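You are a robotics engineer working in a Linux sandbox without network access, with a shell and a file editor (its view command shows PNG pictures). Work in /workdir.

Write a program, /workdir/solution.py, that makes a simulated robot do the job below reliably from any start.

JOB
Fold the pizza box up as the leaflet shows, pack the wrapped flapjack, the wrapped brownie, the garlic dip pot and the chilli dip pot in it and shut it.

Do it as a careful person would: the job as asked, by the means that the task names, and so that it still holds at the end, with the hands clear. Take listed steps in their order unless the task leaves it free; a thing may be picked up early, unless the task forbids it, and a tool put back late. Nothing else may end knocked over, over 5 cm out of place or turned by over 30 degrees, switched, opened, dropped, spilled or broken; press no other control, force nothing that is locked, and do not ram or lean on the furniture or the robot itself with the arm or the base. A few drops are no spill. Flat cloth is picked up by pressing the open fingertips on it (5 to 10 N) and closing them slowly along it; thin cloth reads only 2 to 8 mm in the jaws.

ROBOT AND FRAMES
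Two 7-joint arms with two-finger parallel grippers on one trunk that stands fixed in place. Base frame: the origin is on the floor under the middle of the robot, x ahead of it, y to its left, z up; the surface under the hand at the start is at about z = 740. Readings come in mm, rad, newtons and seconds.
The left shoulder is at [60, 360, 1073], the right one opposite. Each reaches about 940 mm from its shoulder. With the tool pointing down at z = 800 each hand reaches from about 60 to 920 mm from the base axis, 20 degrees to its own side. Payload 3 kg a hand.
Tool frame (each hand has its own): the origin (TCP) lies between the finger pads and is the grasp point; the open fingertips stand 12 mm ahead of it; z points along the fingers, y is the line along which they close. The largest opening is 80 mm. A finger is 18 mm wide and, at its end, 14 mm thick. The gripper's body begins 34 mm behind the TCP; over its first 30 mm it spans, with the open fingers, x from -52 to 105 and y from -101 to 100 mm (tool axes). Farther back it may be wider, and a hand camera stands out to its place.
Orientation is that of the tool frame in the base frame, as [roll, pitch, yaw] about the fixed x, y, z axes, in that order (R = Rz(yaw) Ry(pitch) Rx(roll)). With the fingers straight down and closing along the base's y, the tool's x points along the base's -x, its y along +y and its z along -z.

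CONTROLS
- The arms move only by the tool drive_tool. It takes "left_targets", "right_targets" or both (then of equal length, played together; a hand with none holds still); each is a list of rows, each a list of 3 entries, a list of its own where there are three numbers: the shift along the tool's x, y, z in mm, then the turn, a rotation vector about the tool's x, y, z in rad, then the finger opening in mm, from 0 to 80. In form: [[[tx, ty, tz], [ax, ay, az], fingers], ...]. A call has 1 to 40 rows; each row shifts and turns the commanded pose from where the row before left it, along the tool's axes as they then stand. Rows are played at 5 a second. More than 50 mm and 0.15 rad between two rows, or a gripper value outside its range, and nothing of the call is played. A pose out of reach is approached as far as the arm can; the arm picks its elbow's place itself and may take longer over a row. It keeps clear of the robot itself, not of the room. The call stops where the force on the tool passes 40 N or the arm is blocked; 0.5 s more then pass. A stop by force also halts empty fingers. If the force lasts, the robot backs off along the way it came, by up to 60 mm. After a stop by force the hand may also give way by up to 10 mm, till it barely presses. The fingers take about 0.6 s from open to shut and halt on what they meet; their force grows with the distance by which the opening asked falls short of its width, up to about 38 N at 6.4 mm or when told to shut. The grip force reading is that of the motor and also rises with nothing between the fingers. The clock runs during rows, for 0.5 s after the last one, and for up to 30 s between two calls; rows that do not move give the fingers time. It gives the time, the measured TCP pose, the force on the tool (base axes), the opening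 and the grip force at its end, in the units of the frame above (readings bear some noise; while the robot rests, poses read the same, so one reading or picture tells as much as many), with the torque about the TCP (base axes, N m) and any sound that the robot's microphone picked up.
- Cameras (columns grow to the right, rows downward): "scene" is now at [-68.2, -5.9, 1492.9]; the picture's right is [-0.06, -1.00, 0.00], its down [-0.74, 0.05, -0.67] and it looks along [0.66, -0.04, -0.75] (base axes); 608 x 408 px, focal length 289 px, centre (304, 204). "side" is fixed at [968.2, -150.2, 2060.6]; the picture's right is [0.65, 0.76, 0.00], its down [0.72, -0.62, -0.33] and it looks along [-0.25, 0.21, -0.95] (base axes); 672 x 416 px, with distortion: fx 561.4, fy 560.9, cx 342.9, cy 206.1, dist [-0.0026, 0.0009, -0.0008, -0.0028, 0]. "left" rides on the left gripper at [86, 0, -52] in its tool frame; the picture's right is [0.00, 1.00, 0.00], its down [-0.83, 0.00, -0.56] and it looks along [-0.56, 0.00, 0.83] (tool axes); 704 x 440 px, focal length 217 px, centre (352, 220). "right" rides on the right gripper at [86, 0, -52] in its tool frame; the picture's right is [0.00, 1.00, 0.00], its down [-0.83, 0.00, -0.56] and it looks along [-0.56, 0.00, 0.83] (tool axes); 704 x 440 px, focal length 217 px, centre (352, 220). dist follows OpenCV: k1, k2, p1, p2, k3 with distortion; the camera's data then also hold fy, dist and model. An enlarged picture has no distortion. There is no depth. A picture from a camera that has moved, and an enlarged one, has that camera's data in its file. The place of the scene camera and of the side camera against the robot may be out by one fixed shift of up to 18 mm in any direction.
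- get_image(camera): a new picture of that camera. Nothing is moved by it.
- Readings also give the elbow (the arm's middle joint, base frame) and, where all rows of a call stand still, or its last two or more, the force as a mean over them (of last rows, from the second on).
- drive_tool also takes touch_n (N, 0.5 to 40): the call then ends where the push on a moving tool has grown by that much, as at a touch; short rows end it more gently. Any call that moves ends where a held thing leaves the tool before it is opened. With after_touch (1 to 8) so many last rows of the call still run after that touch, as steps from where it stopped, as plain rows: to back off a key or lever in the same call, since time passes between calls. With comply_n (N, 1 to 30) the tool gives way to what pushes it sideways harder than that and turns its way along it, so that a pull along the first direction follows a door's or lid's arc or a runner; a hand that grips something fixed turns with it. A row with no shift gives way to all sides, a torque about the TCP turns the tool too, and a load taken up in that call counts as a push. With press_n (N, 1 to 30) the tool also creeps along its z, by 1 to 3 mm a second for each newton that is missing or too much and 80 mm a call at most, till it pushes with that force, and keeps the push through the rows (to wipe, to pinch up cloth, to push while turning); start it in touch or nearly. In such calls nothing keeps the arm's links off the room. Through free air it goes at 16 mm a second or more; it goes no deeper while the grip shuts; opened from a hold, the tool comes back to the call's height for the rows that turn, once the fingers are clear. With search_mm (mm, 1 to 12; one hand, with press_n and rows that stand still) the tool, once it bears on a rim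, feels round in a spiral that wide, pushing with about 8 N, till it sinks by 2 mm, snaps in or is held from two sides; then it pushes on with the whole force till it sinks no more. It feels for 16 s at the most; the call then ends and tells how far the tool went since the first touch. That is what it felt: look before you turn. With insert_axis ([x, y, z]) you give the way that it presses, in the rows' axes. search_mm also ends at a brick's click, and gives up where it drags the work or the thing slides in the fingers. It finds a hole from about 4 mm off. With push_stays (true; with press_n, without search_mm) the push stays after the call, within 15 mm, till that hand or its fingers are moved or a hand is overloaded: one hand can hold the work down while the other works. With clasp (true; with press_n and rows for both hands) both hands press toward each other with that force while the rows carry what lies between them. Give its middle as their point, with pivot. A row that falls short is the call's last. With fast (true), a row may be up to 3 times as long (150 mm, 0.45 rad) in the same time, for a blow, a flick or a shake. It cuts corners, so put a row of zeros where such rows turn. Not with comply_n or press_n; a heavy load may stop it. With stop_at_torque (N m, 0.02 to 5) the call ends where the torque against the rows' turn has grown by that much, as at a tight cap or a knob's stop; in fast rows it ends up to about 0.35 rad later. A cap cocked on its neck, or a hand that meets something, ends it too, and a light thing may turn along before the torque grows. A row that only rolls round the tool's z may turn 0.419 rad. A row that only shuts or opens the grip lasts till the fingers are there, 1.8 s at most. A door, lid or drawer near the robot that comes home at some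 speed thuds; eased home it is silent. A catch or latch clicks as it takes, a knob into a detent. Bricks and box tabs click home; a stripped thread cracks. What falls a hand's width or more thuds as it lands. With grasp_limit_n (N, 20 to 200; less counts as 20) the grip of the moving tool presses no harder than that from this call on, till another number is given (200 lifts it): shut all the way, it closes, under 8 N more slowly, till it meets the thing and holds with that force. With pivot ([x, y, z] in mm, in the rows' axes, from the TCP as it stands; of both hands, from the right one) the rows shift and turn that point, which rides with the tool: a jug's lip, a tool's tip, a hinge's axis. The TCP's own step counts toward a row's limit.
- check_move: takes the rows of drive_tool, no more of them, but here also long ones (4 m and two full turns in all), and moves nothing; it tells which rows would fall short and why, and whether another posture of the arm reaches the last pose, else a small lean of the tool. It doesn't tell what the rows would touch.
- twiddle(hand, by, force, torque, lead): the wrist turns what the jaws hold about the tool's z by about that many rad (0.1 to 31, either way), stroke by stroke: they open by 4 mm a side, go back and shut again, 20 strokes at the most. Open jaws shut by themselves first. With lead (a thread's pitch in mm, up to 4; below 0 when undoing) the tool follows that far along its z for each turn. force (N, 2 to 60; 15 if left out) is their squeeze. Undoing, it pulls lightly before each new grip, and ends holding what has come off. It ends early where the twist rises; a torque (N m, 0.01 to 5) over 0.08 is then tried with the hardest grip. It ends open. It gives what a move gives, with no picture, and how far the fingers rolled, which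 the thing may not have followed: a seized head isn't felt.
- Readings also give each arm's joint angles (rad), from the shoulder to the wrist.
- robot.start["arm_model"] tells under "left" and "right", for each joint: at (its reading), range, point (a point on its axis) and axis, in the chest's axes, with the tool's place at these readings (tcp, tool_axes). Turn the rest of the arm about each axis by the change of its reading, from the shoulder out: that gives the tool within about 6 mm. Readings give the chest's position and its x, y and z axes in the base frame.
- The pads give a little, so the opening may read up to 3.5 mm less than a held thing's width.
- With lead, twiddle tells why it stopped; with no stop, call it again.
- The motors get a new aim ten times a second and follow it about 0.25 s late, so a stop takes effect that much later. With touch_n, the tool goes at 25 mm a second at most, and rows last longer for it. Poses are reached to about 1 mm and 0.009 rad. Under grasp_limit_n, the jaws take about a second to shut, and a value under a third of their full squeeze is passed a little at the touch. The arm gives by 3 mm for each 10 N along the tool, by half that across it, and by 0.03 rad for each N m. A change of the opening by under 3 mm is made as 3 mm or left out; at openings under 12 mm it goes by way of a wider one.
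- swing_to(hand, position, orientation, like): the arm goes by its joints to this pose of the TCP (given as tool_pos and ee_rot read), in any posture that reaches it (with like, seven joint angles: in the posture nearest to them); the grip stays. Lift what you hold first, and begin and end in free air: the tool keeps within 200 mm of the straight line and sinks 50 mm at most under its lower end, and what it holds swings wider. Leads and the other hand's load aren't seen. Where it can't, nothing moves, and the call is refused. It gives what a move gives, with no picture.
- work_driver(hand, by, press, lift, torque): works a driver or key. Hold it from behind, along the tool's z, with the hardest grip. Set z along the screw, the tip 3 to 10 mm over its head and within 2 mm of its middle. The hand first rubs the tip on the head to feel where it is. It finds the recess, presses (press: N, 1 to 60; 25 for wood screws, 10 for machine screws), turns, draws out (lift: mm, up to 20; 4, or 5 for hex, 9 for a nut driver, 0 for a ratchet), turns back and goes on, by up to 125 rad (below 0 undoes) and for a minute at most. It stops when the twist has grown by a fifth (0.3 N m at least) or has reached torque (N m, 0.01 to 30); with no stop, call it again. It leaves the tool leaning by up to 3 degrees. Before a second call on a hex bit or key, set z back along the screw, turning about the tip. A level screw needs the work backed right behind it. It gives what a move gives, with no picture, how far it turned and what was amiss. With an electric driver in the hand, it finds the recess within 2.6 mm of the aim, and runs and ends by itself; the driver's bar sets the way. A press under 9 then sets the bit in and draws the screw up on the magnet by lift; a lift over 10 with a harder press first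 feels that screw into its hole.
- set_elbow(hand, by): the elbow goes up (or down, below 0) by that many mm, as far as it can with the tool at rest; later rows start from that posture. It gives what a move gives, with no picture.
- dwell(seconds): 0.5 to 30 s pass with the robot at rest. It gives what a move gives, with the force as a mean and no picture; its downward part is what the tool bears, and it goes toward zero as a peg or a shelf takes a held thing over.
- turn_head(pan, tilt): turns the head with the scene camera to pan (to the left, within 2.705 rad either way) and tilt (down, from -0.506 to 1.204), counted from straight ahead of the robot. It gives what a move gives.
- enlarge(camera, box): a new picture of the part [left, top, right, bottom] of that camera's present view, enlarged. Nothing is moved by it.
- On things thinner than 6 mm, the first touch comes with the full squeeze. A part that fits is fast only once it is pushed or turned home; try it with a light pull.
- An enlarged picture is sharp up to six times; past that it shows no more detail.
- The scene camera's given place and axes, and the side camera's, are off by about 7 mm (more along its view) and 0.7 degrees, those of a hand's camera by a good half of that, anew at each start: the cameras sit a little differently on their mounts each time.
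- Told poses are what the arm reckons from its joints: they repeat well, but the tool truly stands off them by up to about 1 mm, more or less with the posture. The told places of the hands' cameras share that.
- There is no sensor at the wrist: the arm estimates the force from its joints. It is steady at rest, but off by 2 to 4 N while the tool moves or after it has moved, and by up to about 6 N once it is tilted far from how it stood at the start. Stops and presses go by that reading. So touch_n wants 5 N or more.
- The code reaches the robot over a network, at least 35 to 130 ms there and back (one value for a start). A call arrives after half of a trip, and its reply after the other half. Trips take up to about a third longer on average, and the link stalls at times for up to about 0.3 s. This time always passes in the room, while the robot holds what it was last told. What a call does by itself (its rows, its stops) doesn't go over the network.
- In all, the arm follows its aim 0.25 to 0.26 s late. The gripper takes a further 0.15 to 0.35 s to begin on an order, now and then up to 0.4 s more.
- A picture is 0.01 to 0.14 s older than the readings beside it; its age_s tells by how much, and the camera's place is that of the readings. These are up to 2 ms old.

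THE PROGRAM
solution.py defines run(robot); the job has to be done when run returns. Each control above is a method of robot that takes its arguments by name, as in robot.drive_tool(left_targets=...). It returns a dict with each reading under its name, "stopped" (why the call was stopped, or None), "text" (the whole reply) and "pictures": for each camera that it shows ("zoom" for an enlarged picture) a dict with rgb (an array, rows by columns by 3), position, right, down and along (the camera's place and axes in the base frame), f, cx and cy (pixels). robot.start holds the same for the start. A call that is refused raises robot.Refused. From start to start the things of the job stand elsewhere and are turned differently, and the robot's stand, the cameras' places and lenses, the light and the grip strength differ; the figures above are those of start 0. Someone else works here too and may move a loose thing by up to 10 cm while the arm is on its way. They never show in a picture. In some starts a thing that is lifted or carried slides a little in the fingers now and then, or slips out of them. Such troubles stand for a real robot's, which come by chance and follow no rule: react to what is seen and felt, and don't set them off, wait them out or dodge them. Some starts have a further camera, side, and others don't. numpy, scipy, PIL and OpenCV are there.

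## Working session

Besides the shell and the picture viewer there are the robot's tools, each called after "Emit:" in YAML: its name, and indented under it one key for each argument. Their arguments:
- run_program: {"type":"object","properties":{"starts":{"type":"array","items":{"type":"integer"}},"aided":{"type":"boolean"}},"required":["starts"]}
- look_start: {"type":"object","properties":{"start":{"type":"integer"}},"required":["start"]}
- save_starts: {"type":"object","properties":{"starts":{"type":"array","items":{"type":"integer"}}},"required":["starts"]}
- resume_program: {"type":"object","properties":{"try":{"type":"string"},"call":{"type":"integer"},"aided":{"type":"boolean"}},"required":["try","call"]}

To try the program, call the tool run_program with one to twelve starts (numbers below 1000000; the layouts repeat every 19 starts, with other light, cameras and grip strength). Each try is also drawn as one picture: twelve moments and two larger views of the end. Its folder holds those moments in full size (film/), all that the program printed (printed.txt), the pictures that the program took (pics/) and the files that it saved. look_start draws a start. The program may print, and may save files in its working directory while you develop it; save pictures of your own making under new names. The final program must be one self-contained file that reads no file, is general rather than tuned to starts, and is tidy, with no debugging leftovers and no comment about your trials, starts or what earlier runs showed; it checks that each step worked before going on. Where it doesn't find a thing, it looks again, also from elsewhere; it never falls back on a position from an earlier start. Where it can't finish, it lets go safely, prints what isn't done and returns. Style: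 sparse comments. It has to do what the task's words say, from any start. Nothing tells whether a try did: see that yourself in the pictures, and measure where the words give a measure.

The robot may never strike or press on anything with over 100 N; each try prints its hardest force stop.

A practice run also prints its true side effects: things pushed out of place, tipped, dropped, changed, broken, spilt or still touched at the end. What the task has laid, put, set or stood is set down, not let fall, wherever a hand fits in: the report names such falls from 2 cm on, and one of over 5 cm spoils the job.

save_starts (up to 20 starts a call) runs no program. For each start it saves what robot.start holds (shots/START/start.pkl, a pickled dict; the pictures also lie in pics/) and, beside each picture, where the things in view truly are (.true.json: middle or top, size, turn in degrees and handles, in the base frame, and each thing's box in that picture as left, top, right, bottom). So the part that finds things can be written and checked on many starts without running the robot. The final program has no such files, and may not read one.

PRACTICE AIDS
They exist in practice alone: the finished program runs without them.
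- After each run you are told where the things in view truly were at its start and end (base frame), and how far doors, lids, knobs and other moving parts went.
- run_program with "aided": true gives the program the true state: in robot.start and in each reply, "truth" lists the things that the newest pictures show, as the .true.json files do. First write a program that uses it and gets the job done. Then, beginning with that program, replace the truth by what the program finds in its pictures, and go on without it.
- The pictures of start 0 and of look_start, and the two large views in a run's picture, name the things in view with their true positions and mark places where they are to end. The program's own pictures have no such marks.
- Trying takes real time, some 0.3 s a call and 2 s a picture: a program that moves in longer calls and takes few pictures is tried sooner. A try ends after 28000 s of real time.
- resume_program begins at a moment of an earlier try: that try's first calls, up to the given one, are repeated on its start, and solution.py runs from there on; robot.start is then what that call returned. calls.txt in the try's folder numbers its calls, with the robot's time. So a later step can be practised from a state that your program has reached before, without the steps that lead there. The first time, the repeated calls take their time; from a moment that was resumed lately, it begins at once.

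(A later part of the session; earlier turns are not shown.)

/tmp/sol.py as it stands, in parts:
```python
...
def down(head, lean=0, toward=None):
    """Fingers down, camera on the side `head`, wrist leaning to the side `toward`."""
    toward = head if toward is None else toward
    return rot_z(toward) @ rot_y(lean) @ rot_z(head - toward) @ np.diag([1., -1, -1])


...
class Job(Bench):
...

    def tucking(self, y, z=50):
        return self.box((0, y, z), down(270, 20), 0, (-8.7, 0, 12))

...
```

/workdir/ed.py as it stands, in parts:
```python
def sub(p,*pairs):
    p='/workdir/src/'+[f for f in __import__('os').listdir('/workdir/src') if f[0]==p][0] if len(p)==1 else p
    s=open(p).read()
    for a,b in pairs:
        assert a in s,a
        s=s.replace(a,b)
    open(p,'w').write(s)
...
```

```bash
cd /workdir; cat over.py; cat F2; cat fake2.py; cat S; cat R; cat ed.py
```

```text
# ---------------- development overlay ----------------
import sys, pickle, base64, zlib, traceback, time
np.set_printoptions(precision=1, suppress=True, linewidth=250)
_LOG = open('log.txt', 'w')
_print = print
def log(*a):
    _LOG.write(' '.join(str(x) for x in a) + '\n'); _LOG.flush()
def print(*a):
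    log('PRINT', *a); _print(*[str(x)[:110] for x in a])
SH = {'left side': 'Ls', 'right side': 'Rs', 'left front ear': 'Lfe', 'right front ear': 'Rfe', 'left back ear': 'Lbe', 'right back ear': 'Rbe', 'front wall': 'Fw', 'wall top': 'Top', 'inner wall': 'In', 'back wall': 'Bw', 'lid': 'Lid', 'left lid wing': 'Lw', 'right lid wing': 'Rw', 'lid flap': 'Fl'}
KEY = {('side', -1): 'Ls', ('side', 1): 'Rs', ('front ear', -1): 'Lfe', ('front ear', 1): 'Rfe', ('back ear', -1): 'Lbe', ('back ear', 1): 'Rbe', 'front': 'Fw', 'top': 'Top', 'inner': 'In', 'back': 'Bw', 'lid': 'Lid', ('wing', -1): 'Lw', ('wing', 1): 'Rw', 'flap': 'Fl'}
class Spy:
    def __init__(s, robot):
        s.r, s.start, s.Refused, s.n, s.job, s.true, s.last, s.t = robot, robot.start, robot.Refused, 0, None, {}, {}, 0
        s.note(robot.start); s.changes()
    def note(s, r):
        s.t = r.get('t', s.t)
        for t in r.get('truth') or []:
            k = SH.get(t['name'][10:])
            if k: s.true[k] = t['now']
            elif t['name'] == 'pizza box': s.true['box'] = vec(*t['centre'], t['yaw'], t['tilt'])
            elif t['name'] in FOOD or t['name'] == 'green board': s.true[t['name']] = vec(*t['centre'], t['yaw'], t.get('tilt', 0))
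    def changes(s):
        o = []
        for k, v in s.true.items():
            if np.abs(v - s.last.get(k, 0)).max() > 1.5:
                s.last[k] = v; o.append(f"{k.replace('wrapped ', '').replace(' dip pot', '')}={v if np.isscalar(v) else v.astype(int)}")
        return ' '.join(o)
    def where(s):
        f, o = sys._getframe(2), []
        while f:
            if f.f_globals is globals() and f.f_code.co_name not in ('go', 'run', 'carry_out', 'w', '<listcomp>', '<dictcomp>', '_run'): o.append(f'{f.f_code.co_name}:{f.f_lineno}')
            f = f.f_back
        return '<'.join(o[:2])
    def __getattr__(s, name):
        def call(**kw):
            s.n += 1
            try: r = getattr(s.r, name)(**kw)
            except s.Refused as e:
                log(f'[{s.n}] REFUSED', name, s.where(), e); raise
            s.note(r)
            if name in ('drive_tool', 'dwell', 'swing_to'):
                B, o = s.job.box, []
                for h in HANDS:
                    F = vec(*r.get(h + '_mean force', r[h + '_ft_force'])) @ B.axes
                    if h + '_targets' in kw or kw.get('hand') == h:
                        R = Rotation.from_euler('xyz', r[h + '_ee_rot']).as_matrix()
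                        o.append(f"{h[0]}{B.local(r[h + '_tool_pos'] + R @ TIP).round().astype(int)}F{F.round().astype(int)}o{r[h + '_opening']:.0f}" + (f"g{r[h + '_finger_force']:.0f}" if r[h + '_finger_force'] > 3 else ''))
                    elif norm(F) > 7: o.append(f'({h[0]}F{F.round().astype(int)})')
                if name == 'swing_to': o.append(str(np.round(r[kw['hand'] + '_joint angles'], 1)))
                extra = [l for l in r['text'].split('\n') if l and not l.startswith(('t:', 'left_', 'right_', 'chest', 'head', 'left joints', 'right joints', 'stops so far'))]
                log(f"[{s.n} {s.t:.0f}] {s.where()}", *o, ('STOP ' + r['stopped'][:100]) if r['stopped'] else '', extra or '', s.changes())
            return r
        return call
def _err(j):
    t = j.robot.true.get('box')
    return '' if t is None else f'err {np.r_[(j.box.origin - t[:3])[:2], wrap(j.box.yaw - t[3])]}'
def _wrap(cls, name, after):
    f = getattr(cls, name)
    def w(j, *a, **k):
        try: r = f(j, *a, **k)
        except Exception as e:
            log(f'  ## {name} raised {type(e).__name__} {e}'); raise
        after(j, r, *a); return r
    setattr(cls, name, w)
AG = []
_agreement = agreement
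def agreement(views, box):
    AG.append(round(float(_agreement(views, box)), 2)); return AG[-1]
def _ag():
    o = list(AG); AG.clear(); return o
_wrap(Bench, 'calibrate', lambda j, r: log('  == calibrate', j.box.place, _err(j), _ag(), j.errors))
_wrap(Bench, 'uncover', lambda j, r, c: log('  == uncover', len(c), j.box.local(c).min(0), j.box.local(c).max(0)))
_wrap(Bench, 'survey', lambda j, r, *c: log(f'  == survey @{j.robot.n}', j.box.place, _err(j), _ag(), *[f"{KEY[k]} {j.angle(k):.0f}/{j.robot.true.get(KEY[k])}" for k in c], j.robot.changes()))
_wrap(Bench, 'glance', lambda j, r, *c: log(f'  == glance @{j.robot.n}', _err(j), _ag(), j.robot.changes()))
def _food(j, r, name, *a):
    t = j.robot.true.get(name)
    log(f'  == food @{j.robot.n}', name, None if r is None else np.r_[r.origin, r.yaw], '' if t is None or r is None else f'err {np.r_[(r.origin - t[:3])[:2], wrap(r.yaw - t[3], 180)]}', SC)
    SC.clear()
SC = []
_match = match_food
def match_food(*a):
    r = _match(*a); SC.append(round(float(r[1]), 2)); return r
_wrap(Bench, 'find_food', _food); _wrap(Bench, 'see_food', _food)
_wrap(Table, 'better_place', lambda t, r, needs, box: r is not None and log('  == move to', r, 'margin', t.margin(needs, box.place[None]), '->', t.margin(needs, r[None]), 'edge', t.edge))
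VIEWS = {}
def _view(j, v, camera, *a):
    r = {k: x for k, x in j.arms.reading.items() if k.startswith(HANDS)}
    VIEWS[j.robot.n] = dict(camera=camera, reading=r, place=j.box.place, fold=j.box.fold, true=dict(j.robot.true), errors=dict(j.errors), white=v.white, where=j.robot.where(), food={k: f.place for k, f in j.food.items()})
    open('views.pkl', 'wb').write(pickle.dumps(VIEWS))
_wrap(Bench, 'view', _view)
_carry = Job.carry_out
def _dump(j):
    d = {k: v for k, v in j.__dict__.items() if k not in ('robot', 'arms', 'scene', 'box', 'table', 'food', 'start')}
    return dict(d=d, box=(j.box.place, j.box.fold), food={k: (v.origin, v.axes) for k, v in j.food.items()}, table=dict(j.table.__dict__))
def carry_out(j, name, *a):
    if name in SKIP: return True
    log(f'#### {name} @{j.robot.n} t={j.robot.t}')
    STATES[name] = (j.robot.n, _dump(j)); open('states.pkl', 'wb').write(zlib.compress(pickle.dumps(STATES)))
    if name == UNTIL: raise SystemExit
    return _carry(j, name, *a)
Job.carry_out = carry_out
STATES, SKIP = {}, []
_init = Job.__init__
def __init__(j, robot):
    _init(j, robot); robot.job = j
    if RESUME:
        name, n, st = pickle.loads(zlib.decompress(base64.b64decode(RESUME)))
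        robot.n = n; j.__dict__.update(st['d']); j.box = Box(*st['box']); j.table.__dict__.update(st['table'])
        j.food = {k: Frame(*v) for k, v in st['food'].items()}
        names = [s[0] for s in j.steps()]; SKIP.extend(names[:names.index(name)])
        j.start = lambda: setattr(j, 'scene', j.view('scene'))
Job.__init__ = __init__
_run = run
def run(robot):
    t0 = time.process_time(); spy = Spy(robot)
    try: _run(spy)
    except SystemExit: pass
    except Exception: log(traceback.format_exc()); _print('EXC', traceback.format_exc()[-300:])
    log('END', spy.t, 'cpu', round(time.process_time() - t0), {k: v for k, v in spy.true.items()})
#!/bin/bash
(for n in 0 1 2 3 4 5 6 7 8 9; do python3 fake2.py $n | awk -v k=${1:-3} '/^!!/{if(c++<k)print;next}{print}'; done > /tmp/a.txt & for n in 10 11 12 13 14 15 16 17 18; do python3 fake2.py $n | awk -v k=${1:-3} '/^!!/{if(c++<k)print;next}{print}'; done > /tmp/b.txt; wait; cat /tmp/a.txt /tmp/b.txt | sed -E 's/<carry_out:[0-9]*//; s/first side up|back ears in|back wall up|hh,ha,aa,table//g; s/ +/ /g; s/\.([] ])/\1/g')
"""dry run of src/ with perfect vision: python3 fake2.py 7,9 [v]"""
import sys,glob
exec(open('fake.py').read().split("if __name__")[0])
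SRC=''.join(open(f).read() for f in sorted(glob.glob('src/[a-f]_*.py')))
open('/tmp/sol.py','w').write(SRC)
G={}; exec(compile(SRC,'solution.py','exec'),G)
Job,Arms,Box,Frame,View=[G[k] for k in('Job','Arms','Box','Frame','View')]
def setup(n,quiet):
    f=Fake(n,quiet); j=Job(f); T={t['name']:t for t in f.start['truth']}; t=T['pizza box']
    V={c:View(c,f.start['pictures'][c],np.eye(3) if c=='scene' else j.arms.pose(c)[1],np.zeros(6),None,G['robot_solids'](j.arms,c)) for c in ('scene','left','right')}
    j.box=Box((*t['centre'][:2],t['yaw']),{}); b=G['search'](V['scene'],j.box,[t['yaw']])
    G['fit'](list(V.values()),b,errors=j.errors,reaches=(30,22,16,10,6,4,3))
    j.food={k:Frame.flat(*T[k]['centre'][:2],T[k]['yaw'],750) for k in G['FOOD']}; j.packed=set()
    j.table.update(V['scene'],j.box,j.food.values())
    j.glance=lambda h:None; j.find_food=lambda n:j.food[n]; j.see_food=lambda n,g,h:([j.arms.travel({'left':j.parked('left'),'right':Frame.flat(*g.origin[:2],h)((0,a,85),G['down'](0),60)},85,land=False) for a in (0,60,-60)],g)[1]
    def survey(*a):
        for post in j.posts(0)[not a:]:
            j.arms.travel(j.overhead(*post),j.clear_height())
            for h in f.q: j.arms.untwist(h)
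        if os.environ.get('NOM'):
            v=A(eval(os.environ['NOM']))
            for h,k in (('left',1),('right',-1)):
                q=f.q[h].copy(); q[:6]=v*A([k,1,k,1,k,1]); q[6]=-.785-k*.785
                f.q[h]=f.arm[h].ik(*f.cmd[h],q,40)[0]
        if os.environ.get('QL'): print(f.n,*[f.q[h].round(2).tolist() for h in f.q])
    j.survey=survey
    def press(hands,n): j.arms.go({h:[(j.arms.aim[h][0]-(0,0,3),None,None)] for h in hands})
    j.arms.press=press; j.arms.bear=lambda h,p,d,n:(j.arms.go({h:[p(d)]}),d)[1]; j.pinch=lambda h,g,*a:j.arms.go({h:[(*g[:2],0)]})
    j.arms.opening=lambda h:44; j.arms.load=lambda h:20; j.arms.force=lambda h:np.array([0,0,0.])
    return f,j
if __name__=='__main__':
  for n in sys.argv[1].split(','):
    f,j=setup(int(n),len(sys.argv)<3 or (2 if sys.argv[2]=='q' else 0))
    for x,turn in ((480,0),(600,175),(540,90)): j.arms.travel(j.overhead(x,140,turn),200)
    last=j.box.place; o=[f'{n}: {last.round()}']
    for step in j.steps():
        j.carry_out(*step)
        if np.abs(j.box.place-last).max()>1: last=j.box.place; o.append(f'{step[0]} {last.round()} m{j.table.margin(step[1],last[None])[0]:.0f}')
    print(*o,'| time',round(f.t),'calls',f.n,'low',f.low.round(),'issues',len(f.issues),'j6',*[f'{a}@{b}' for a,b in f.j6.values()],'swings',f.sw,'j5',*[f'{a}@{b}' for a,b in f.j5.values()])
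#!/bin/bash
# ./S RUN [grep-pattern]  : summary lines of a run's log
for d in $(ls -d runs/$1 2>/dev/null || ls -d runs/$1*); do echo "--- $d"; grep -E "${2:-^####|==|##|STOP|PRINT|REFUSED|END|Trace|heard|reach}" $d/log.txt | sed -E 's/ +/ /g; s/\[ /[/g; s/ \]/]/g' | cut -c1-${W:-170}; done
#!/bin/bash
# ./R RUN from-pattern to-pattern : the full log between two patterns
sed -n "/$2/,/${3:-END}/p" $(ls -d runs/$1 2>/dev/null || ls -d runs/$1*)/log.txt | sed -E 's/ +/ /g; s/\[ /[/g; s/ \]/]/g' | cut -c1-${W:-200}
def sub(p,*pairs):
    p='/workdir/src/'+[f for f in __import__('os').listdir('/workdir/src') if f[0]==p][0] if len(p)==1 else p
    s=open(p).read()
    for a,b in pairs:
        assert a in s,a
        s=s.replace(a,b)
    open(p,'w').write(s)
def between(p,a,b,new):
    p='/workdir/src/'+[f for f in __import__('os').listdir('/workdir/src') if f[0]==p][0] if len(p)==1 else p
    s=open(p).read(); i=s.index(a); j=s.index(b,i) if b else len(s); open(p,'w').write(s[:i]+new+s[j:])
```

```bash
cd /workdir; cat fake.py; nproc; time ./F2 2
```

```text
"""kinematic dry run of solution.py: reach, joint margins, hand-hand and hand-table clearance"""
import sys,pickle,json,glob,os,copy
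exec(open('lib0.py').read()); exec(open('kin.py').read())
from scipy.spatial import cKDTree
def boxpts(lo,hi,d=8):
    ax=[np.linspace(l,h,max(2,int((h-l)/d)+1)) for l,h in zip(lo,hi)]
    G=np.stack(np.meshgrid(*ax,indexing='ij'),-1); m=np.zeros(G.shape[:3],bool)
    m[[0,-1]]=True;m[:,[0,-1]]=True;m[:,:,[0,-1]]=True
    return G[m]
def cyl(c,a,r,l0,l1,d=10):
    a=unit(a);u=unit(np.cross(a,[.3,.5,.8]));v=np.cross(a,u);o=[]
    for l in np.linspace(l0,l1,int(abs(l1-l0)/d)+2):
        for t in np.linspace(0,6.283,int(6.283*r/d),endpoint=False): o.append(c+a*l+r*(u*np.cos(t)+v*np.sin(t)))
    return A(o)
BODY=np.vstack([boxpts((-20,-101,-44),(20,100,-34)),boxpts((-27,-103,-105),(27,100,-44)),boxpts((-52,-15,-76),(-30,15,-38)),
   boxpts((-14,-15,-14),(14,15,14),5)@Ry(-34).T+A([92,0,-62]),boxpts((30,-6,-92),(85,6,-66)),cyl(A([0,0,0.]),[0,0,1],44,-105,-160)])
def fingers(g):
    o=[]
    for z,th,w in ((12,14,8.7),(6,14.5,9),(0,15.5,9),(-6,17,9),(-13,19,9.5),(-20,22,10),(-27,24,10.5),(-34,26,10.5)):
        for s in(1,-1):
            for y in np.linspace(0,th,4):
                for x in(-w,0,w):o.append([x,s*(g/2+y),z])
    return A(o)
def armpts(arm,q):
    p,R,P,X=arm.fk(q);z=R[:,2];w=P[5];t=p-207*z;e=P[3];f=X[4]*np.sign(X[4]@(w-e));y=-X[5] if arm.h=='left' else X[5]
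    o=[(t+z*l,46) for l in(-45,-20,5,30,55)]+[(w+(t-w)*.5,50)]+[(w+y*l,50) for l in(-5,25,55,82)]
    o+=[(w+y*85-f*l,36) for l in(40,75,110,145)]+[(w+y*50-f*180,45)]+[(w-f*l,58) for l in(215,250,290,330)]
    return o+[(e+X[3]*l,62) for l in(-60,0,60)]
class Fake:
    class Refused(Exception): pass
    def __init__(s,n,quiet=False):
        s.start=pickle.load(open(f'shots/{n}/start.pkl','rb'));T={}
        for f in glob.glob(f'shots/{n}/pics/*.true.json'):
            for t in json.load(open(f))['things']: T[t['name']]=t
        s.start['truth']=list(T.values()); s.t=0; s.n=0; s.sw=0; s.quiet=quiet; s.issues=[]
        s.arm={h:Arm(s.start,h) for h in('left','right')}; s.q={h:A(s.start[h+'_joint angles']) for h in s.arm}
        for h,v in zip(s.arm,os.environ.get('SW','0,0').split(',')): s.q[h]=s.arm[h].swivel(s.q[h],float(v))
        s.low=np.full(4,999.); s.j6={h:(9,0) for h in s.arm}; s.j5={h:(0,0) for h in s.arm}
        s.cmd={h:s.arm[h].fk(s.q[h])[:2] for h in s.arm}; s.g={h:80 for h in s.arm}
    def reply(s,**k):
        r={'stopped':None,'text':'heard: click, click','t':round(s.t,1),'pictures':{},'truth':[dict(t,now=50) if 'now' in t else t for t in s.start['truth']]}
        for h in s.arm:
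            p,R=s.cmd[h]; r[h+'_tool_pos']=p.tolist(); r[h+'_ee_rot']=Rot.from_matrix(R).as_euler('xyz').tolist(); r[h+'_ft_force']=[0,0,0]; r[h+'_opening']=s.g[h]; r[h+'_joint angles']=s.q[h].tolist(); r[h+'_finger_force']=0; r[h+'_ft_torque']=[0,0,0]
        r.update(k); return r
    def clear(s):
        H={};S={}
        for h in s.arm:
            p,R=s.cmd[h]; H[h]=np.vstack([BODY,fingers(s.g[h])])@R.T+p; S[h]=armpts(s.arm[h],s.q[h])
        K={h:cKDTree(H[h]) for h in H}
        hh=K['left'].query(H['right'],distance_upper_bound=150)[0].min()
        ha=min(K[a].query(c)[0]-r for a,b in(('left','right'),('right','left')) for c,r in S[b])
        aa=min(np.linalg.norm(c-d)-r-u for c,r in S['left'] for d,u in S['right'])
        tb=min(min(H[h][:len(BODY),2].min(),min(c[2]-r for c,r in S[h])) for h in H)-740
        return A([min(hh,150),ha,aa,tb])
    def drive_tool(s,left_targets=None,right_targets=None,**kw):
        rows={h:v for h,v in(('left',left_targets),('right',right_targets)) if v}; n=len(list(rows.values())[0]); s.n+=1
        assert 1<=n<=40
        we={h:0 for h in rows};wm={h:(9,0) for h in rows};c=np.full(4,999.)
        for i in range(n):
            for h in rows:
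                d,a,g=rows[h][i]; p,R=s.cmd[h]; assert np.linalg.norm(d)<=50 and np.linalg.norm(a)<=(.419 if abs(a[0])+abs(a[1])+np.linalg.norm(d)<1e-9 else .15) and 0<=g<=80
                s.cmd[h]=(p+R@A(d),R@rv(a)); s.g[h]=g
                s.q[h],e,m=s.arm[h].ik(*s.cmd[h],s.q[h],12); we[h]=max(we[h],e); q=s.q[h]; s.j6[h]=min(s.j6[h],(round(q[5],2),s.n)); s.j5[h]=max(s.j5[h],(round(abs(q[4]),1),s.n))
                wm[h]=min(wm[h],(m,1+np.argmin(np.minimum(q-s.arm[h].lo,s.arm[h].hi-q))))
            if i%2==0 or i==n-1: c=np.minimum(c,s.clear())
        s.t+=n*.2+.6; s.low=np.minimum(s.low,c)
        bad=max(we.values())>2 or c[0]<15 or c[1]<14 or c[2]<6 or c[3]<4 or min(m[0] for m in wm.values())<.02
        f=sys._getframe(1); ls=[]
        while f and f.f_code.co_filename=='solution.py': ls.append(f'{f.f_code.co_name}:{f.f_lineno}'); f=f.f_back
        msg=f"{'!!' if bad else '  '} call {s.n} {'<'.join(ls[1:4])} "+' '.join(f"{h[0]}: err {we[h]:.0f} j{wm[h][1]} {wm[h][0]:.2f}" for h in rows)+f' hh,ha,aa,table {c.round(0)}'
        if bad: s.issues.append(msg)
        if (bad and s.quiet<2) or not s.quiet: sys.stdout.write(msg+'\n')
        return s.reply()
    def swing_to(s,hand,position,orientation,like=None):
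        s.n+=1; s.t+=3; s.sw+=1; s.cmd[hand]=(A(position),Rot.from_euler('xyz',orientation).as_matrix()); s.q[hand],e,m=s.arm[hand].ik(*s.cmd[hand],A(like),40); assert e<2; return s.reply()
    def dwell(s,seconds): s.t+=seconds; return s.reply()
    def turn_head(s,**k): return s.reply()
    def get_image(s,camera): return s.reply(pictures={camera:s.start['pictures'][camera]})
    def enlarge(s,camera,box): return s.reply(pictures={'zoom':s.start['pictures'][camera]})
if __name__=='__main__':
    src=open('solution.py').read(); os.makedirs('/tmp/fk',exist_ok=True)
    for n in sys.argv[1].split(','):
        os.chdir('/workdir'); f=Fake(int(n),quiet=len(sys.argv)<3); os.chdir('/tmp/fk'); G={'FAKE':True}; exec(compile(src,'solution.py','exec'),G); G['run'](f); print(n,'time',round(f.t),'calls',f.n,'low',f.low.round(),'issues',len(f.issues))
2
0: [676 190 -6] first side eased [597 190 77] m21 [560 190 -5] m34 [470 90 0] m26 | time 563 calls 255 low [26 23 16 22] issues 0 j6 0.09@62 -0.33@141 swings 5 j5 1.3@248 1.0@244
1: [602 187 29] first side eased [550 250 90] m20 [540 230 -5] m19 [440 110 5] m36 | time 567 calls 257 low [26 22 10 22] issues 0 j6 -0.03@120 -0.34@142 swings 7 j5 1.5@249 1.2@245
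!! call 250 lower_lid:1271<shut_lid:1276 r: err 0 j4 0.85 [32 78 3 28]
2: [675 82 3] first side eased [630 80 85] m36 [640 120 -5] m34 [510 40 5] m36 | time 565 calls 255 low [26 35 3 22] issues 1 j6 0.02@118 -0.46@135 swings 5 j5 1.4@241 1.4@135
!! call 119 tip_over:1017<raise_back:1095 l: err 0 j2 0.02 [150 244 245 71]
3: [633 116 46] first side eased [570 140 90] m37 [550 120 -10] m36 [490 60 5] m37 | time 564 calls 255 low [26 27 19 22] issues 1 j6 0.0@119 -0.26@141 swings 5 j5 1.4@242 1.0@244
4: [596 150 -9] first side eased [560 250 85] m22 [570 210 0] m32 [440 110 5] m36 | time 575 calls 261 low [26 23 17 22] issues 0 j6 -0.03@125 -0.34@147 swings 6 j5 1.5@254 1.0@250
5: [626 213 34] first side eased [570 220 85] m32 [530 230 -10] m25 [420 150 0] m21 | time 565 calls 256 low [26 23 8 22] issues 0 j6 0.06@119 -0.38@137 swings 6 j5 1.5@249 0.6@27
6: [646 158 83] first side eased [590 190 85] m37 [540 190 -10] m22 [430 120 0] m37 | time 555 calls 253 low [26 22 11 22] issues 0 j6 0.05@116 -0.31@134 swings 3 j5 1.4@246 0.9@242
7: [605 203 90] first side eased [560 210 90] m31 [530 180 -10] m22 [440 110 5] m36 | time 559 calls 254 low [26 22 11 22] issues 0 j6 -0.03@117 -0.33@134 swings 4 j5 1.5@246 1.2@242
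!! call 32 l: err 0 j2 0.92 [67 14 9 31]
8: [590 200 71] first side eased [570 240 75] m21 [540 220 -10] m31 [440 110 5] m36 | time 551 calls 253 low [26 14 9 22] issues 1 j6 -0.03@117 -0.34@139 swings 3 j5 1.5@246 1.1@242
9: [658 279 1] first side eased [560 280 80] m11 [520 320 -10] m30 [400 190 5] m-2 | time 564 calls 256 low [26 26 10 22] issues 0 j6 0.0@118 -0.34@136 swings 6 j5 1.5@249 0.5@27
10: [668 189 -5] first side eased [587 184 78] m42 [590 170 0] m36 [480 70 5] m37 | time 568 calls 256 low [26 27 9 22] issues 0 j6 -0.01@119 -0.26@141 swings 6 j5 1.4@248 1.3@243
11: [623 152 -11] first side eased [560 160 90] m31 [530 130 -10] m24 [470 80 5] m37 | time 578 calls 261 low [26 24 16 22] issues 0 j6 -0.01@124 -0.25@146 swings 6 j5 1.4@253 1.2@249
12: [573 243 15] first side eased [560 250 85] m20 [570 220 0] m28 [440 110 5] m36 | time 563 calls 256 low [26 24 18 22] issues 0 j6 -0.03@119 -0.34@141 swings 6 j5 1.5@248 1.2@244
13: [570 191 60] first side eased [550 250 90] m20 [540 220 -10] m28 [400 140 0] m40 | time 564 calls 256 low [26 22 9 22] issues 0 j6 0.01@119 -0.18@136 swings 6 j5 1.5@249 0.6@245
14: [621 213 128] first side eased [580 200 85] m39 [580 170 -5] m35 [480 70 5] m37 | time 556 calls 252 low [26 26 21 22] issues 0 j6 -0.0@116 -0.26@138 swings 2 j5 1.4@245 0.5@241
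!! call 256 lower_lid:1270<shut_lid:1276 r: err 0 j4 0.81 [33 89 2 28]
!! call 257 lower_lid:1271<shut_lid:1276 r: err 0 j4 0.87 [32 75 -3 28]
15: [622 104 6] first side eased [580 150 95] m36 [580 110 10] m31 [510 40 5] m36 | time 578 calls 262 low [26 33 -3 22] issues 2 j6 -0.02@67 -0.45@147 swings 7 j5 1.4@258 1.4@249
16: [574 161 8] first side eased [560 210 90] m31 [550 180 -5] m24 [460 90 5] m37 | time 567 calls 255 low [26 23 16 22] issues 0 j6 -0.01@119 -0.35@141 swings 5 j5 1.5@248 0.6@244
17: [631 217 125] first side eased [590 200 80] m41 [570 210 -5] m42 [450 100 5] m37 | time 555 calls 253 low [26 23 14 22] issues 0 j6 -0.02@116 -0.35@139 swings 3 j5 1.5@246 1.1@242
18: [593 166 28] first side eased [570 170 100] m21 [540 150 -10] m26 [470 80 5] m37 | time 569 calls 256 low [26 24 10 22] issues 0 j6 -0.01@119 -0.25@141 swings 6 j5 1.4@248 1.2@244
real	1m44.868s
user	3m3.496s
sys	0m13.937s
```

```bash
cd /workdir; python3 - <<'E'
from ed import *
sub('f',("""    def tucking(self, y, z=50):
        return self.box((0, y, z), down(270, 20), 0, (-8.7, 0, 12))""","""    def tucking(self, y, z=50):
        return self.box((0, y, z), down(270, np.interp(y, (-82, -60), (20, 27))), 0, (-8.7, 0, 12))"""))
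E
for n in 2 15 5; do python3 fake2.py $n v | grep lower_lid | cut -c1-150; done
```

```text
   call 236 travel:196<approach:802<lower_lid:1253 l: err 0 j4 0.33 r: err 0 j4 0.53 hh,ha,aa,table [150. 208. 182. 171.]
   call 237 travel:196<approach:804<lower_lid:1253 l: err 0 j4 0.47 r: err 0 j4 0.53 hh,ha,aa,table [150. 284. 329.  46.]
   call 239 lower_lid:1255<shut_lid:1276<carry_out:1311 l: err 0 j4 0.50 hh,ha,aa,table [150. 275. 299.  22.]
   call 240 lower_lid:1256<shut_lid:1276<carry_out:1311 l: err 0 j4 0.48 hh,ha,aa,table [87. 37. 96. 46.]
   call 241 lower_lid:1259<shut_lid:1276<carry_out:1311 l: err 0 j4 0.61 hh,ha,aa,table [87. 46. 80. 46.]
   call 242 lower_lid:1261<shut_lid:1276<carry_out:1311 r: err 0 j4 0.67 hh,ha,aa,table [102.  93.  88.  46.]
   call 243 lower_lid:1262<shut_lid:1276<carry_out:1311 r: err 0 j4 0.51 hh,ha,aa,table [100. 111.  94.  67.]
   call 244 lower_lid:1264<shut_lid:1276<carry_out:1311 l: err 0 j4 0.62 hh,ha,aa,table [133. 143.  93.  38.]
   call 245 lower_lid:1266<shut_lid:1276<carry_out:1311 r: err 0 j4 0.76 hh,ha,aa,table [ 89. 106.  51.  38.]
   call 246 lower_lid:1267<shut_lid:1276<carry_out:1311 r: err 0 j4 0.79 hh,ha,aa,table [57. 85. 22. 38.]
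   call 247 lower_lid:1268<shut_lid:1276<carry_out:1311 l: err 0 j4 0.70 hh,ha,aa,table [54. 86. 21. 28.]
   call 248 lower_lid:1269<shut_lid:1276<carry_out:1311 r: err 0 j4 0.76 hh,ha,aa,table [63. 96. 28. 28.]
   call 249 lower_lid:1270<shut_lid:1276<carry_out:1311 r: err 0 j4 0.79 hh,ha,aa,table [ 41. 103.  24.  28.]
   call 250 lower_lid:1271<shut_lid:1276<carry_out:1311 r: err 0 j4 0.85 hh,ha,aa,table [39. 91. 20. 28.]
   call 251 lower_lid:1272<shut_lid:1276<carry_out:1311 l: err 0 j4 0.53 hh,ha,aa,table [62. 82. 36. 48.]
   call 243 travel:196<approach:802<lower_lid:1253 l: err 0 j4 0.33 r: err 0 j4 0.53 hh,ha,aa,table [150. 190. 179. 171.]
   call 244 travel:196<approach:804<lower_lid:1253 l: err 0 j4 0.47 r: err 0 j4 0.53 hh,ha,aa,table [150. 279. 323.  46.]
   call 246 lower_lid:1255<shut_lid:1276<carry_out:1311 l: err 0 j4 0.51 hh,ha,aa,table [150. 270. 245.  22.]
   call 247 lower_lid:1256<shut_lid:1276<carry_out:1311 l: err 0 j4 0.48 hh,ha,aa,table [87. 33. 91. 46.]
   call 248 lower_lid:1259<shut_lid:1276<carry_out:1311 l: err 0 j4 0.62 hh,ha,aa,table [87. 42. 75. 46.]
   call 249 lower_lid:1261<shut_lid:1276<carry_out:1311 r: err 0 j4 0.69 hh,ha,aa,table [102.  86.  83.  46.]
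   call 250 lower_lid:1262<shut_lid:1276<carry_out:1311 r: err 0 j4 0.53 hh,ha,aa,table [100. 104.  88.  67.]
   call 251 lower_lid:1264<shut_lid:1276<carry_out:1311 l: err 0 j4 0.63 hh,ha,aa,table [133. 141.  90.  38.]
   call 252 lower_lid:1266<shut_lid:1276<carry_out:1311 r: err 0 j4 0.78 hh,ha,aa,table [ 89. 104.  47.  38.]
   call 253 lower_lid:1267<shut_lid:1276<carry_out:1311 r: err 0 j4 0.82 hh,ha,aa,table [57. 82. 17. 38.]
   call 254 lower_lid:1268<shut_lid:1276<carry_out:1311 l: err 0 j4 0.72 hh,ha,aa,table [54. 84. 16. 28.]
   call 255 lower_lid:1269<shut_lid:1276<carry_out:1311 r: err 0 j4 0.78 hh,ha,aa,table [63. 94. 24. 28.]
   call 256 lower_lid:1270<shut_lid:1276<carry_out:1311 r: err 0 j4 0.81 hh,ha,aa,table [ 41. 103.  21.  28.]
   call 257 lower_lid:1271<shut_lid:1276<carry_out:1311 r: err 0 j4 0.87 hh,ha,aa,table [39. 91. 18. 28.]
   call 258 lower_lid:1272<shut_lid:1276<carry_out:1311 l: err 0 j4 0.54 hh,ha,aa,table [62. 81. 34. 48.]
   call 238 travel:196<approach:802<lower_lid:1253 l: err 0 j4 0.42 r: err 0 j4 0.56 hh,ha,aa,table [150. 208. 182. 171.]
   call 239 travel:196<approach:804<lower_lid:1253 l: err 0 j4 0.49 r: err 0 j6 0.54 hh,ha,aa,table [150. 363. 312.  46.]
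   call 241 lower_lid:1255<shut_lid:1276<carry_out:1311 l: err 0 j4 0.54 hh,ha,aa,table [150. 341. 305.  22.]
   call 242 lower_lid:1256<shut_lid:1276<carry_out:1311 l: err 0 j4 0.27 hh,ha,aa,table [ 87.  89. 184.  46.]
   call 243 lower_lid:1259<shut_lid:1276<carry_out:1311 l: err 0 j4 0.30 hh,ha,aa,table [ 87.  85. 165.  46.]
   call 244 lower_lid:1261<shut_lid:1276<carry_out:1311 r: err 0 j6 0.54 hh,ha,aa,table [102. 114. 181.  46.]
   call 245 lower_lid:1262<shut_lid:1276<carry_out:1311 r: err 0 j4 0.32 hh,ha,aa,table [100. 124. 184.  67.]
   call 246 lower_lid:1264<shut_lid:1276<carry_out:1311 l: err 0 j4 0.33 hh,ha,aa,table [133. 190. 177.  38.]
   call 247 lower_lid:1266<shut_lid:1276<carry_out:1311 r: err 0 j4 0.57 hh,ha,aa,table [ 89. 144. 149.  38.]
   call 248 lower_lid:1267<shut_lid:1276<carry_out:1311 r: err 0 j4 0.63 hh,ha,aa,table [ 57. 114. 126.  38.]
   call 249 lower_lid:1268<shut_lid:1276<carry_out:1311 l: err 0 j4 0.39 hh,ha,aa,table [ 54. 114. 122.  28.]
   call 250 lower_lid:1269<shut_lid:1276<carry_out:1311 r: err 0 j4 0.59 hh,ha,aa,table [ 63. 125. 131.  28.]
   call 251 lower_lid:1270<shut_lid:1276<carry_out:1311 r: err 0 j6 0.57 hh,ha,aa,table [ 41. 114. 117.  28.]
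   call 252 lower_lid:1271<shut_lid:1276<carry_out:1311 r: err 0 j6 0.54 hh,ha,aa,table [ 39. 108. 118.  28.]
   call 253 lower_lid:1272<shut_lid:1276<carry_out:1311 l: err 0 j4 0.24 hh,ha,aa,table [ 62. 115. 130.  48.]
```

```bash
cd /workdir; ./build dev
```

```text
(no output)
```

Emit:
run_program:
  starts: [10,11,4,15,17,18,20,24,28,35]
  aided: true

```text
start 10: the program ran to its end; ended at 668 s after 443 calls; force stops 0; side effects: none; picture: runs/071_start10/film.png
truly, at the start (base frame, mm): pizza box middle [668.0, 189.0, 741.0], turned -5.0 degrees; wrapped flapjack middle [629.0, -197.0, 761.0], turned 132.0 degrees; pizza box inside top [668.0, 191.0, 743.0], turned -5.0 degrees; wrapped brownie middle [572.0, -248.0, 763.0], turned 132.0 degrees; garlic dip pot middle [717.0, -174.0, 765.0], turned 132.0 degrees; chilli dip pot middle [661.0, -111.0, 765.0], turned 132.0 degrees; green board middle [630.0, -196.0, 745.0], turned 132.0 degrees; pizza box left side middle [558.0, 198.0, 741.0], turned to 0.0 degrees (shut 90.0, open 0.0); pizza box left front ear middle [548.0, 81.0, 741.0], turned to 0.0 degrees (shut 90.0, open 0.0); pizza box left back ear middle [568.0, 314.0, 741.0], turned to 0.0 degrees (shut 90.0, open 0.0); small flame crown middle [565.0, -410.0, 757.0], turned -90.0 degrees; burner cap middle [645.0, -410.0, 748.0], turned -90.0 degrees; pizza box front wall middle [658.0, 73.0, 741.0], turned to -0.0 degrees (shut 90.0, open 0.0); pizza box back wall middle [678.0, 305.0, 741.0], turned to 0.0 degrees (shut 90.0, open 0.0); pizza box wall top middle [657.0, 50.0, 741.0], turned to 0.0 degrees (shut 90.0, open 0.0); pizza box inner wall middle [655.0, 28.0, 741.0], turned to 0.0 degrees (shut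 90.0, open 0.0)
truly, at the end (base frame, mm): pizza box middle [500.0, 71.0, 741.0], turned 7.0 degrees; wrapped flapjack middle [465.0, 42.0, 754.0], turned 97.0 degrees; pizza box inside top [500.0, 72.0, 743.0], turned 7.0 degrees; wrapped brownie middle [533.0, 119.0, 756.0], turned 98.0 degrees; garlic dip pot middle [457.0, 122.0, 758.0], turned 149.0 degrees; chilli dip pot middle [537.0, 41.0, 758.0], turned 123.0 degrees; pizza box wall top middle [512.0, -22.0, 781.0], turned to 79.5 degrees (shut 90.0, open 0.0); pizza box back wall middle [488.0, 167.0, 761.0], turned to 86.9 degrees (shut 90.0, open 0.0); pizza box inner wall middle [511.0, -19.0, 763.0], turned to 99.3 degrees (shut 90.0, open 0.0); pizza box front wall middle [512.0, -26.0, 761.0], turned to 89.3 degrees (shut 90.0, open 0.0); pizza box lid flap middle [511.0, -14.0, 762.0], turned to 85.2 degrees (shut 90.0, open 0.0); pizza box right back ear middle [557.0, 172.0, 761.0], turned to 89.3 degrees (shut 90.0, open 0.0); pizza box left front ear middle [445.0, -31.0, 761.0], turned to 89.5 degrees (shut 90.0, open 0.0); pizza box lid middle [499.0, 78.0, 779.0], turned to 94.2 degrees (shut 90.0, open 0.0); pizza box right front ear middle [578.0, -14.0, 761.0], turned to 89.5 degrees (shut 90.0, open 0.0); pizza box left back ear middle [420.0, 155.0, 761.0], turned to 89.3 degrees (shut 90.0, open 0.0)
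truly, parts that move: pizza box left side turns from 90 (shut) to 0 (open) degrees: 0 at the start, 0 to 158.2 on the way, 89.8 at the end; pizza box left front ear turns from 90 (shut) to 0 (open) degrees: 0 at the start, -67.7 to 155.4 on the way, 89.5 at the end; pizza box left back ear turns from 90 (shut) to 0 (open) degrees: 0 at the start, -71.1 to 158.5 on the way, 89.3 at the end; pizza box front wall turns from 90 (shut) to 0 (open) degrees: -0 at the start, -0 to 91.7 on the way, 89.3 at the end; pizza box back wall turns from 90 (shut) to 0 (open) degrees: 0 at the start, -2.6 to 90.7 on the way, 86.9 at the end; pizza box wall top turns from 90 (shut) to 0 (open) degrees: 0 at the start, 0 to 97.1 on the way, 79.5 at the end; pizza box inner wall turns from 90 (shut) to 0 (open) degrees: 0 at the start, 0 to 110.5 on the way, 99.3 at the end; pizza box left lid wing turns from 90 (shut) to 0 (open) degrees: 0 at the start, 0 to 168.9 on the way, 94.2 at the end
The box is folded, packed and shut.

start 11: the program ran to its end; ended at 680 s after 441 calls; force stops 1, the hardest at 40 N; side effects: none; picture: runs/071_start11/film.png
truly, at the start (base frame, mm): pizza box middle [623.0, 152.0, 741.0], turned -11.0 degrees; wrapped flapjack middle [496.0, -184.0, 761.0], turned -83.0 degrees; pizza box inside top [624.0, 154.0, 743.0], turned -11.0 degrees; wrapped brownie middle [572.0, -175.0, 763.0], turned -83.0 degrees; garlic dip pot middle [410.0, -152.0, 765.0], turned -83.0 degrees; chilli dip pot middle [420.0, -235.0, 765.0], turned -83.0 degrees; green board middle [495.0, -184.0, 745.0], turned -83.0 degrees; pizza box left side middle [514.0, 174.0, 741.0], turned to 0.0 degrees (shut 90.0, open 0.0); pizza box left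 front ear middle [492.0, 59.0, 741.0], turned to 0.0 degrees (shut 90.0, open 0.0); pizza box front wall middle [601.0, 38.0, 741.0], turned to -0.0 degrees (shut 90.0, open 0.0); pizza box wall top middle [596.0, 16.0, 741.0], turned to 0.0 degrees (shut 90.0, open 0.0); pizza box left back ear middle [537.0, 287.0, 741.0], turned to 0.0 degrees (shut 90.0, open 0.0); pizza box inner wall middle [592.0, -6.0, 741.0], turned to 0.0 degrees (shut 90.0, open 0.0); pizza box back wall middle [646.0, 266.0, 741.0], turned to 0.0 degrees (shut 90.0, open 0.0); pizza box right side middle [732.0, 130.0, 741.0], turned to 0.0 degrees (shut 90.0, open 0.0); pizza box right front ear middle [709.0, 15.0, 741.0], turned to 0.0 degrees (shut 90.0, open 0.0)
truly, at the end (base frame, mm): pizza box middle [476.0, 77.0, 741.0], turned 7.0 degrees; wrapped flapjack middle [440.0, 48.0, 754.0], turned -83.0 degrees; pizza box inside top [476.0, 79.0, 743.0], turned 7.0 degrees; wrapped brownie middle [510.0, 124.0, 756.0], turned -83.0 degrees; garlic dip pot middle [433.0, 130.0, 758.0], turned -66.0 degrees; chilli dip pot middle [512.0, 48.0, 758.0], turned -92.0 degrees; pizza box wall top middle [487.0, -16.0, 781.0], turned to 78.4 degrees (shut 90.0, open 0.0); pizza box inner wall middle [486.0, -12.0, 763.0], turned to 100.3 degrees (shut 90.0, open 0.0); pizza box front wall middle [487.0, -19.0, 761.0], turned to 89.4 degrees (shut 90.0, open 0.0); pizza box lid flap middle [486.0, -8.0, 761.0], turned to 85.2 degrees (shut 90.0, open 0.0); pizza box right back ear middle [534.0, 178.0, 761.0], turned to 89.3 degrees (shut 90.0, open 0.0); pizza box back wall middle [465.0, 174.0, 761.0], turned to 86.9 degrees (shut 90.0, open 0.0); pizza box right front ear middle [553.0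, -8.0, 761.0], turned to 89.5 degrees (shut 90.0, open 0.0); pizza box left front ear middle [420.0, -23.0, 761.0], turned to 89.5 degrees (shut 90.0, open 0.0); pizza box lid middle [475.0, 84.0, 779.0], turned to 94.3 degrees (shut 90.0, open 0.0); pizza box left back ear middle [396.0, 162.0, 761.0], turned to 89.3 degrees (shut 90.0, open 0.0)
truly, parts that move: pizza box left side turns from 90 (shut) to 0 (open) degrees: 0 at the start, 0 to 158 on the way, 89.8 at the end; pizza box left front ear turns from 90 (shut) to 0 (open) degrees: 0 at the start, -68 to 158.4 on the way, 89.5 at the end; pizza box front wall turns from 90 (shut) to 0 (open) degrees: -0 at the start, -0 to 91.6 on the way, 89.4 at the end; pizza box wall top turns from 90 (shut) to 0 (open) degrees: 0 at the start, 0 to 97.3 on the way, 78.4 at the end; pizza box left back ear turns from 90 (shut) to 0 (open) degrees: 0 at the start, -70.4 to 158.4 on the way, 89.3 at the end; pizza box inner wall turns from 90 (shut) to 0 (open) degrees: 0 at the start, 0 to 108.3 on the way, 100.3 at the end; pizza box back wall turns from 90 (shut) to 0 (open) degrees: 0 at the start, -2.6 to 90.7 on the way, 86.9 at the end; pizza box right side turns from 90 (shut) to 0 (open) degrees: 0 at the start, 0 to 158.4 on the way, 90.1 at the end
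moving the box: stopped in row 25 (right hand): the force on the tool passed its limit at 40 N (the readings a
The box is folded, packed and shut.

start 4: the program ran to its end; ended at 677 s after 461 calls; force stops 3, the hardest at 40 N; side effects: none; picture: runs/071_start4/film.png
truly, at the start (base frame, mm): pizza box middle [596.0, 150.0, 741.0], turned -9.0 degrees; wrapped flapjack middle [497.0, -172.0, 761.0], turned -126.0 degrees; pizza box inside top [596.0, 152.0, 743.0], turned -9.0 degrees; wrapped brownie middle [560.0, -217.0, 763.0], turned -126.0 degrees; garlic dip pot middle [456.0, -91.0, 765.0], turned -126.0 degrees; chilli dip pot middle [407.0, -159.0, 765.0], turned -126.0 degrees; burner cap middle [595.0, -360.0, 748.0], turned -90.0 degrees; small flame crown middle [515.0, -360.0, 757.0], turned -90.0 degrees; burner head middle [550.0, -470.0, 765.0], turned -90.0 degrees; green board middle [497.0, -172.0, 745.0], turned -126.0 degrees; drip dish middle [375.0, -435.0, 749.0], turned -90.0 degrees; pizza box left back ear middle [504.0, 282.0, 741.0], turned to 0.0 degrees (shut 90.0, open 0.0); pizza box back wall middle [614.0, 265.0, 741.0], turned to -0.0 degrees (shut 90.0, open 0.0); pizza box left side middle [486.0, 168.0, 741.0], turned to 0.0 degrees (shut 90.0, open 0.0); pizza box left lid wing middle [531.0, 394.0, 741.0], turned to 0.0 degrees (shut 90.0, open 0.0); pizza box lid middle [632.0, 375.0, 741.0], turned to 0.0 degrees (shut 90.0, open 0.0)
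truly, at the end (base frame, mm): pizza box middle [446.0, 114.0, 741.0], turned 8.0 degrees; wrapped flapjack middle [413.0, 84.0, 754.0], turned -82.0 degrees; pizza box inside top [446.0, 116.0, 743.0], turned 8.0 degrees; wrapped brownie middle [481.0, 160.0, 756.0], turned -82.0 degrees; garlic dip pot middle [404.0, 166.0, 758.0], turned -64.0 degrees; chilli dip pot middle [492.0, 87.0, 758.0], turned -133.0 degrees; pizza box wall top middle [459.0, 21.0, 781.0], turned to 78.8 degrees (shut 90.0, open 0.0); pizza box right back ear middle [502.0, 216.0, 761.0], turned to 89.3 degrees (shut 90.0, open 0.0); pizza box inner wall middle [459.0, 25.0, 763.0], turned to 100.0 degrees (shut 90.0, open 0.0); pizza box front wall middle [460.0, 18.0, 761.0], turned to 89.4 degrees (shut 90.0, open 0.0); pizza box right front ear middle [526.0, 30.0, 761.0], turned to 89.5 degrees (shut 90.0, open 0.0); pizza box lid flap middle [458.0, 29.0, 763.0], turned to 85.5 degrees (shut 90.0, open 0.0); pizza box back wall middle [433.0, 211.0, 761.0], turned to 86.9 degrees (shut 90.0, open 0.0); pizza box lid middle [446.0, 121.0, 779.0], turned to 93.9 degrees (shut 90.0, open 0.0); pizza box left front ear middle [393.0, 12.0, 761.0], turned to 89.5 degrees (shut 90.0, open 0.0); pizza box right lid wing middle [530.0, 130.0, 764.0], turned to 99.1 degrees (shut 90.0, open 0.0)
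truly, parts that move: pizza box left back ear turns from 90 (shut) to 0 (open) degrees: 0 at the start, -69.9 to 157.1 on the way, 89.3 at the end; pizza box back wall turns from 90 (shut) to 0 (open) degrees: -0 at the start, -2.5 to 90.7 on the way, 86.9 at the end; pizza box left side turns from 90 (shut) to 0 (open) degrees: 0 at the start, 0 to 157.8 on the way, 90.3 at the end; pizza box left lid wing turns from 90 (shut) to 0 (open) degrees: 0 at the start, 0 to 172 on the way, 98.4 at the end; pizza box lid turns from 90 (shut) to 0 (open) degrees: 0 at the start, -1.5 to 93.9 on the way, 93.9 at the end; pizza box left front ear turns from 90 (shut) to 0 (open) degrees: 0 at the start, -68.6 to 157 on the way, 89.5 at the end; pizza box inner wall turns from 90 (shut) to 0 (open) degrees: 0 at the start, 0 to 110.2 on the way, 100 at the end; pizza box wall top turns from 90 (shut) to 0 (open) degrees: 0 at the start, 0 to 97.8 on the way, 78.8 at the end
moving the box: stopped in row 21 (right hand): the force on the tool passed its limit at 40 N (the readings a
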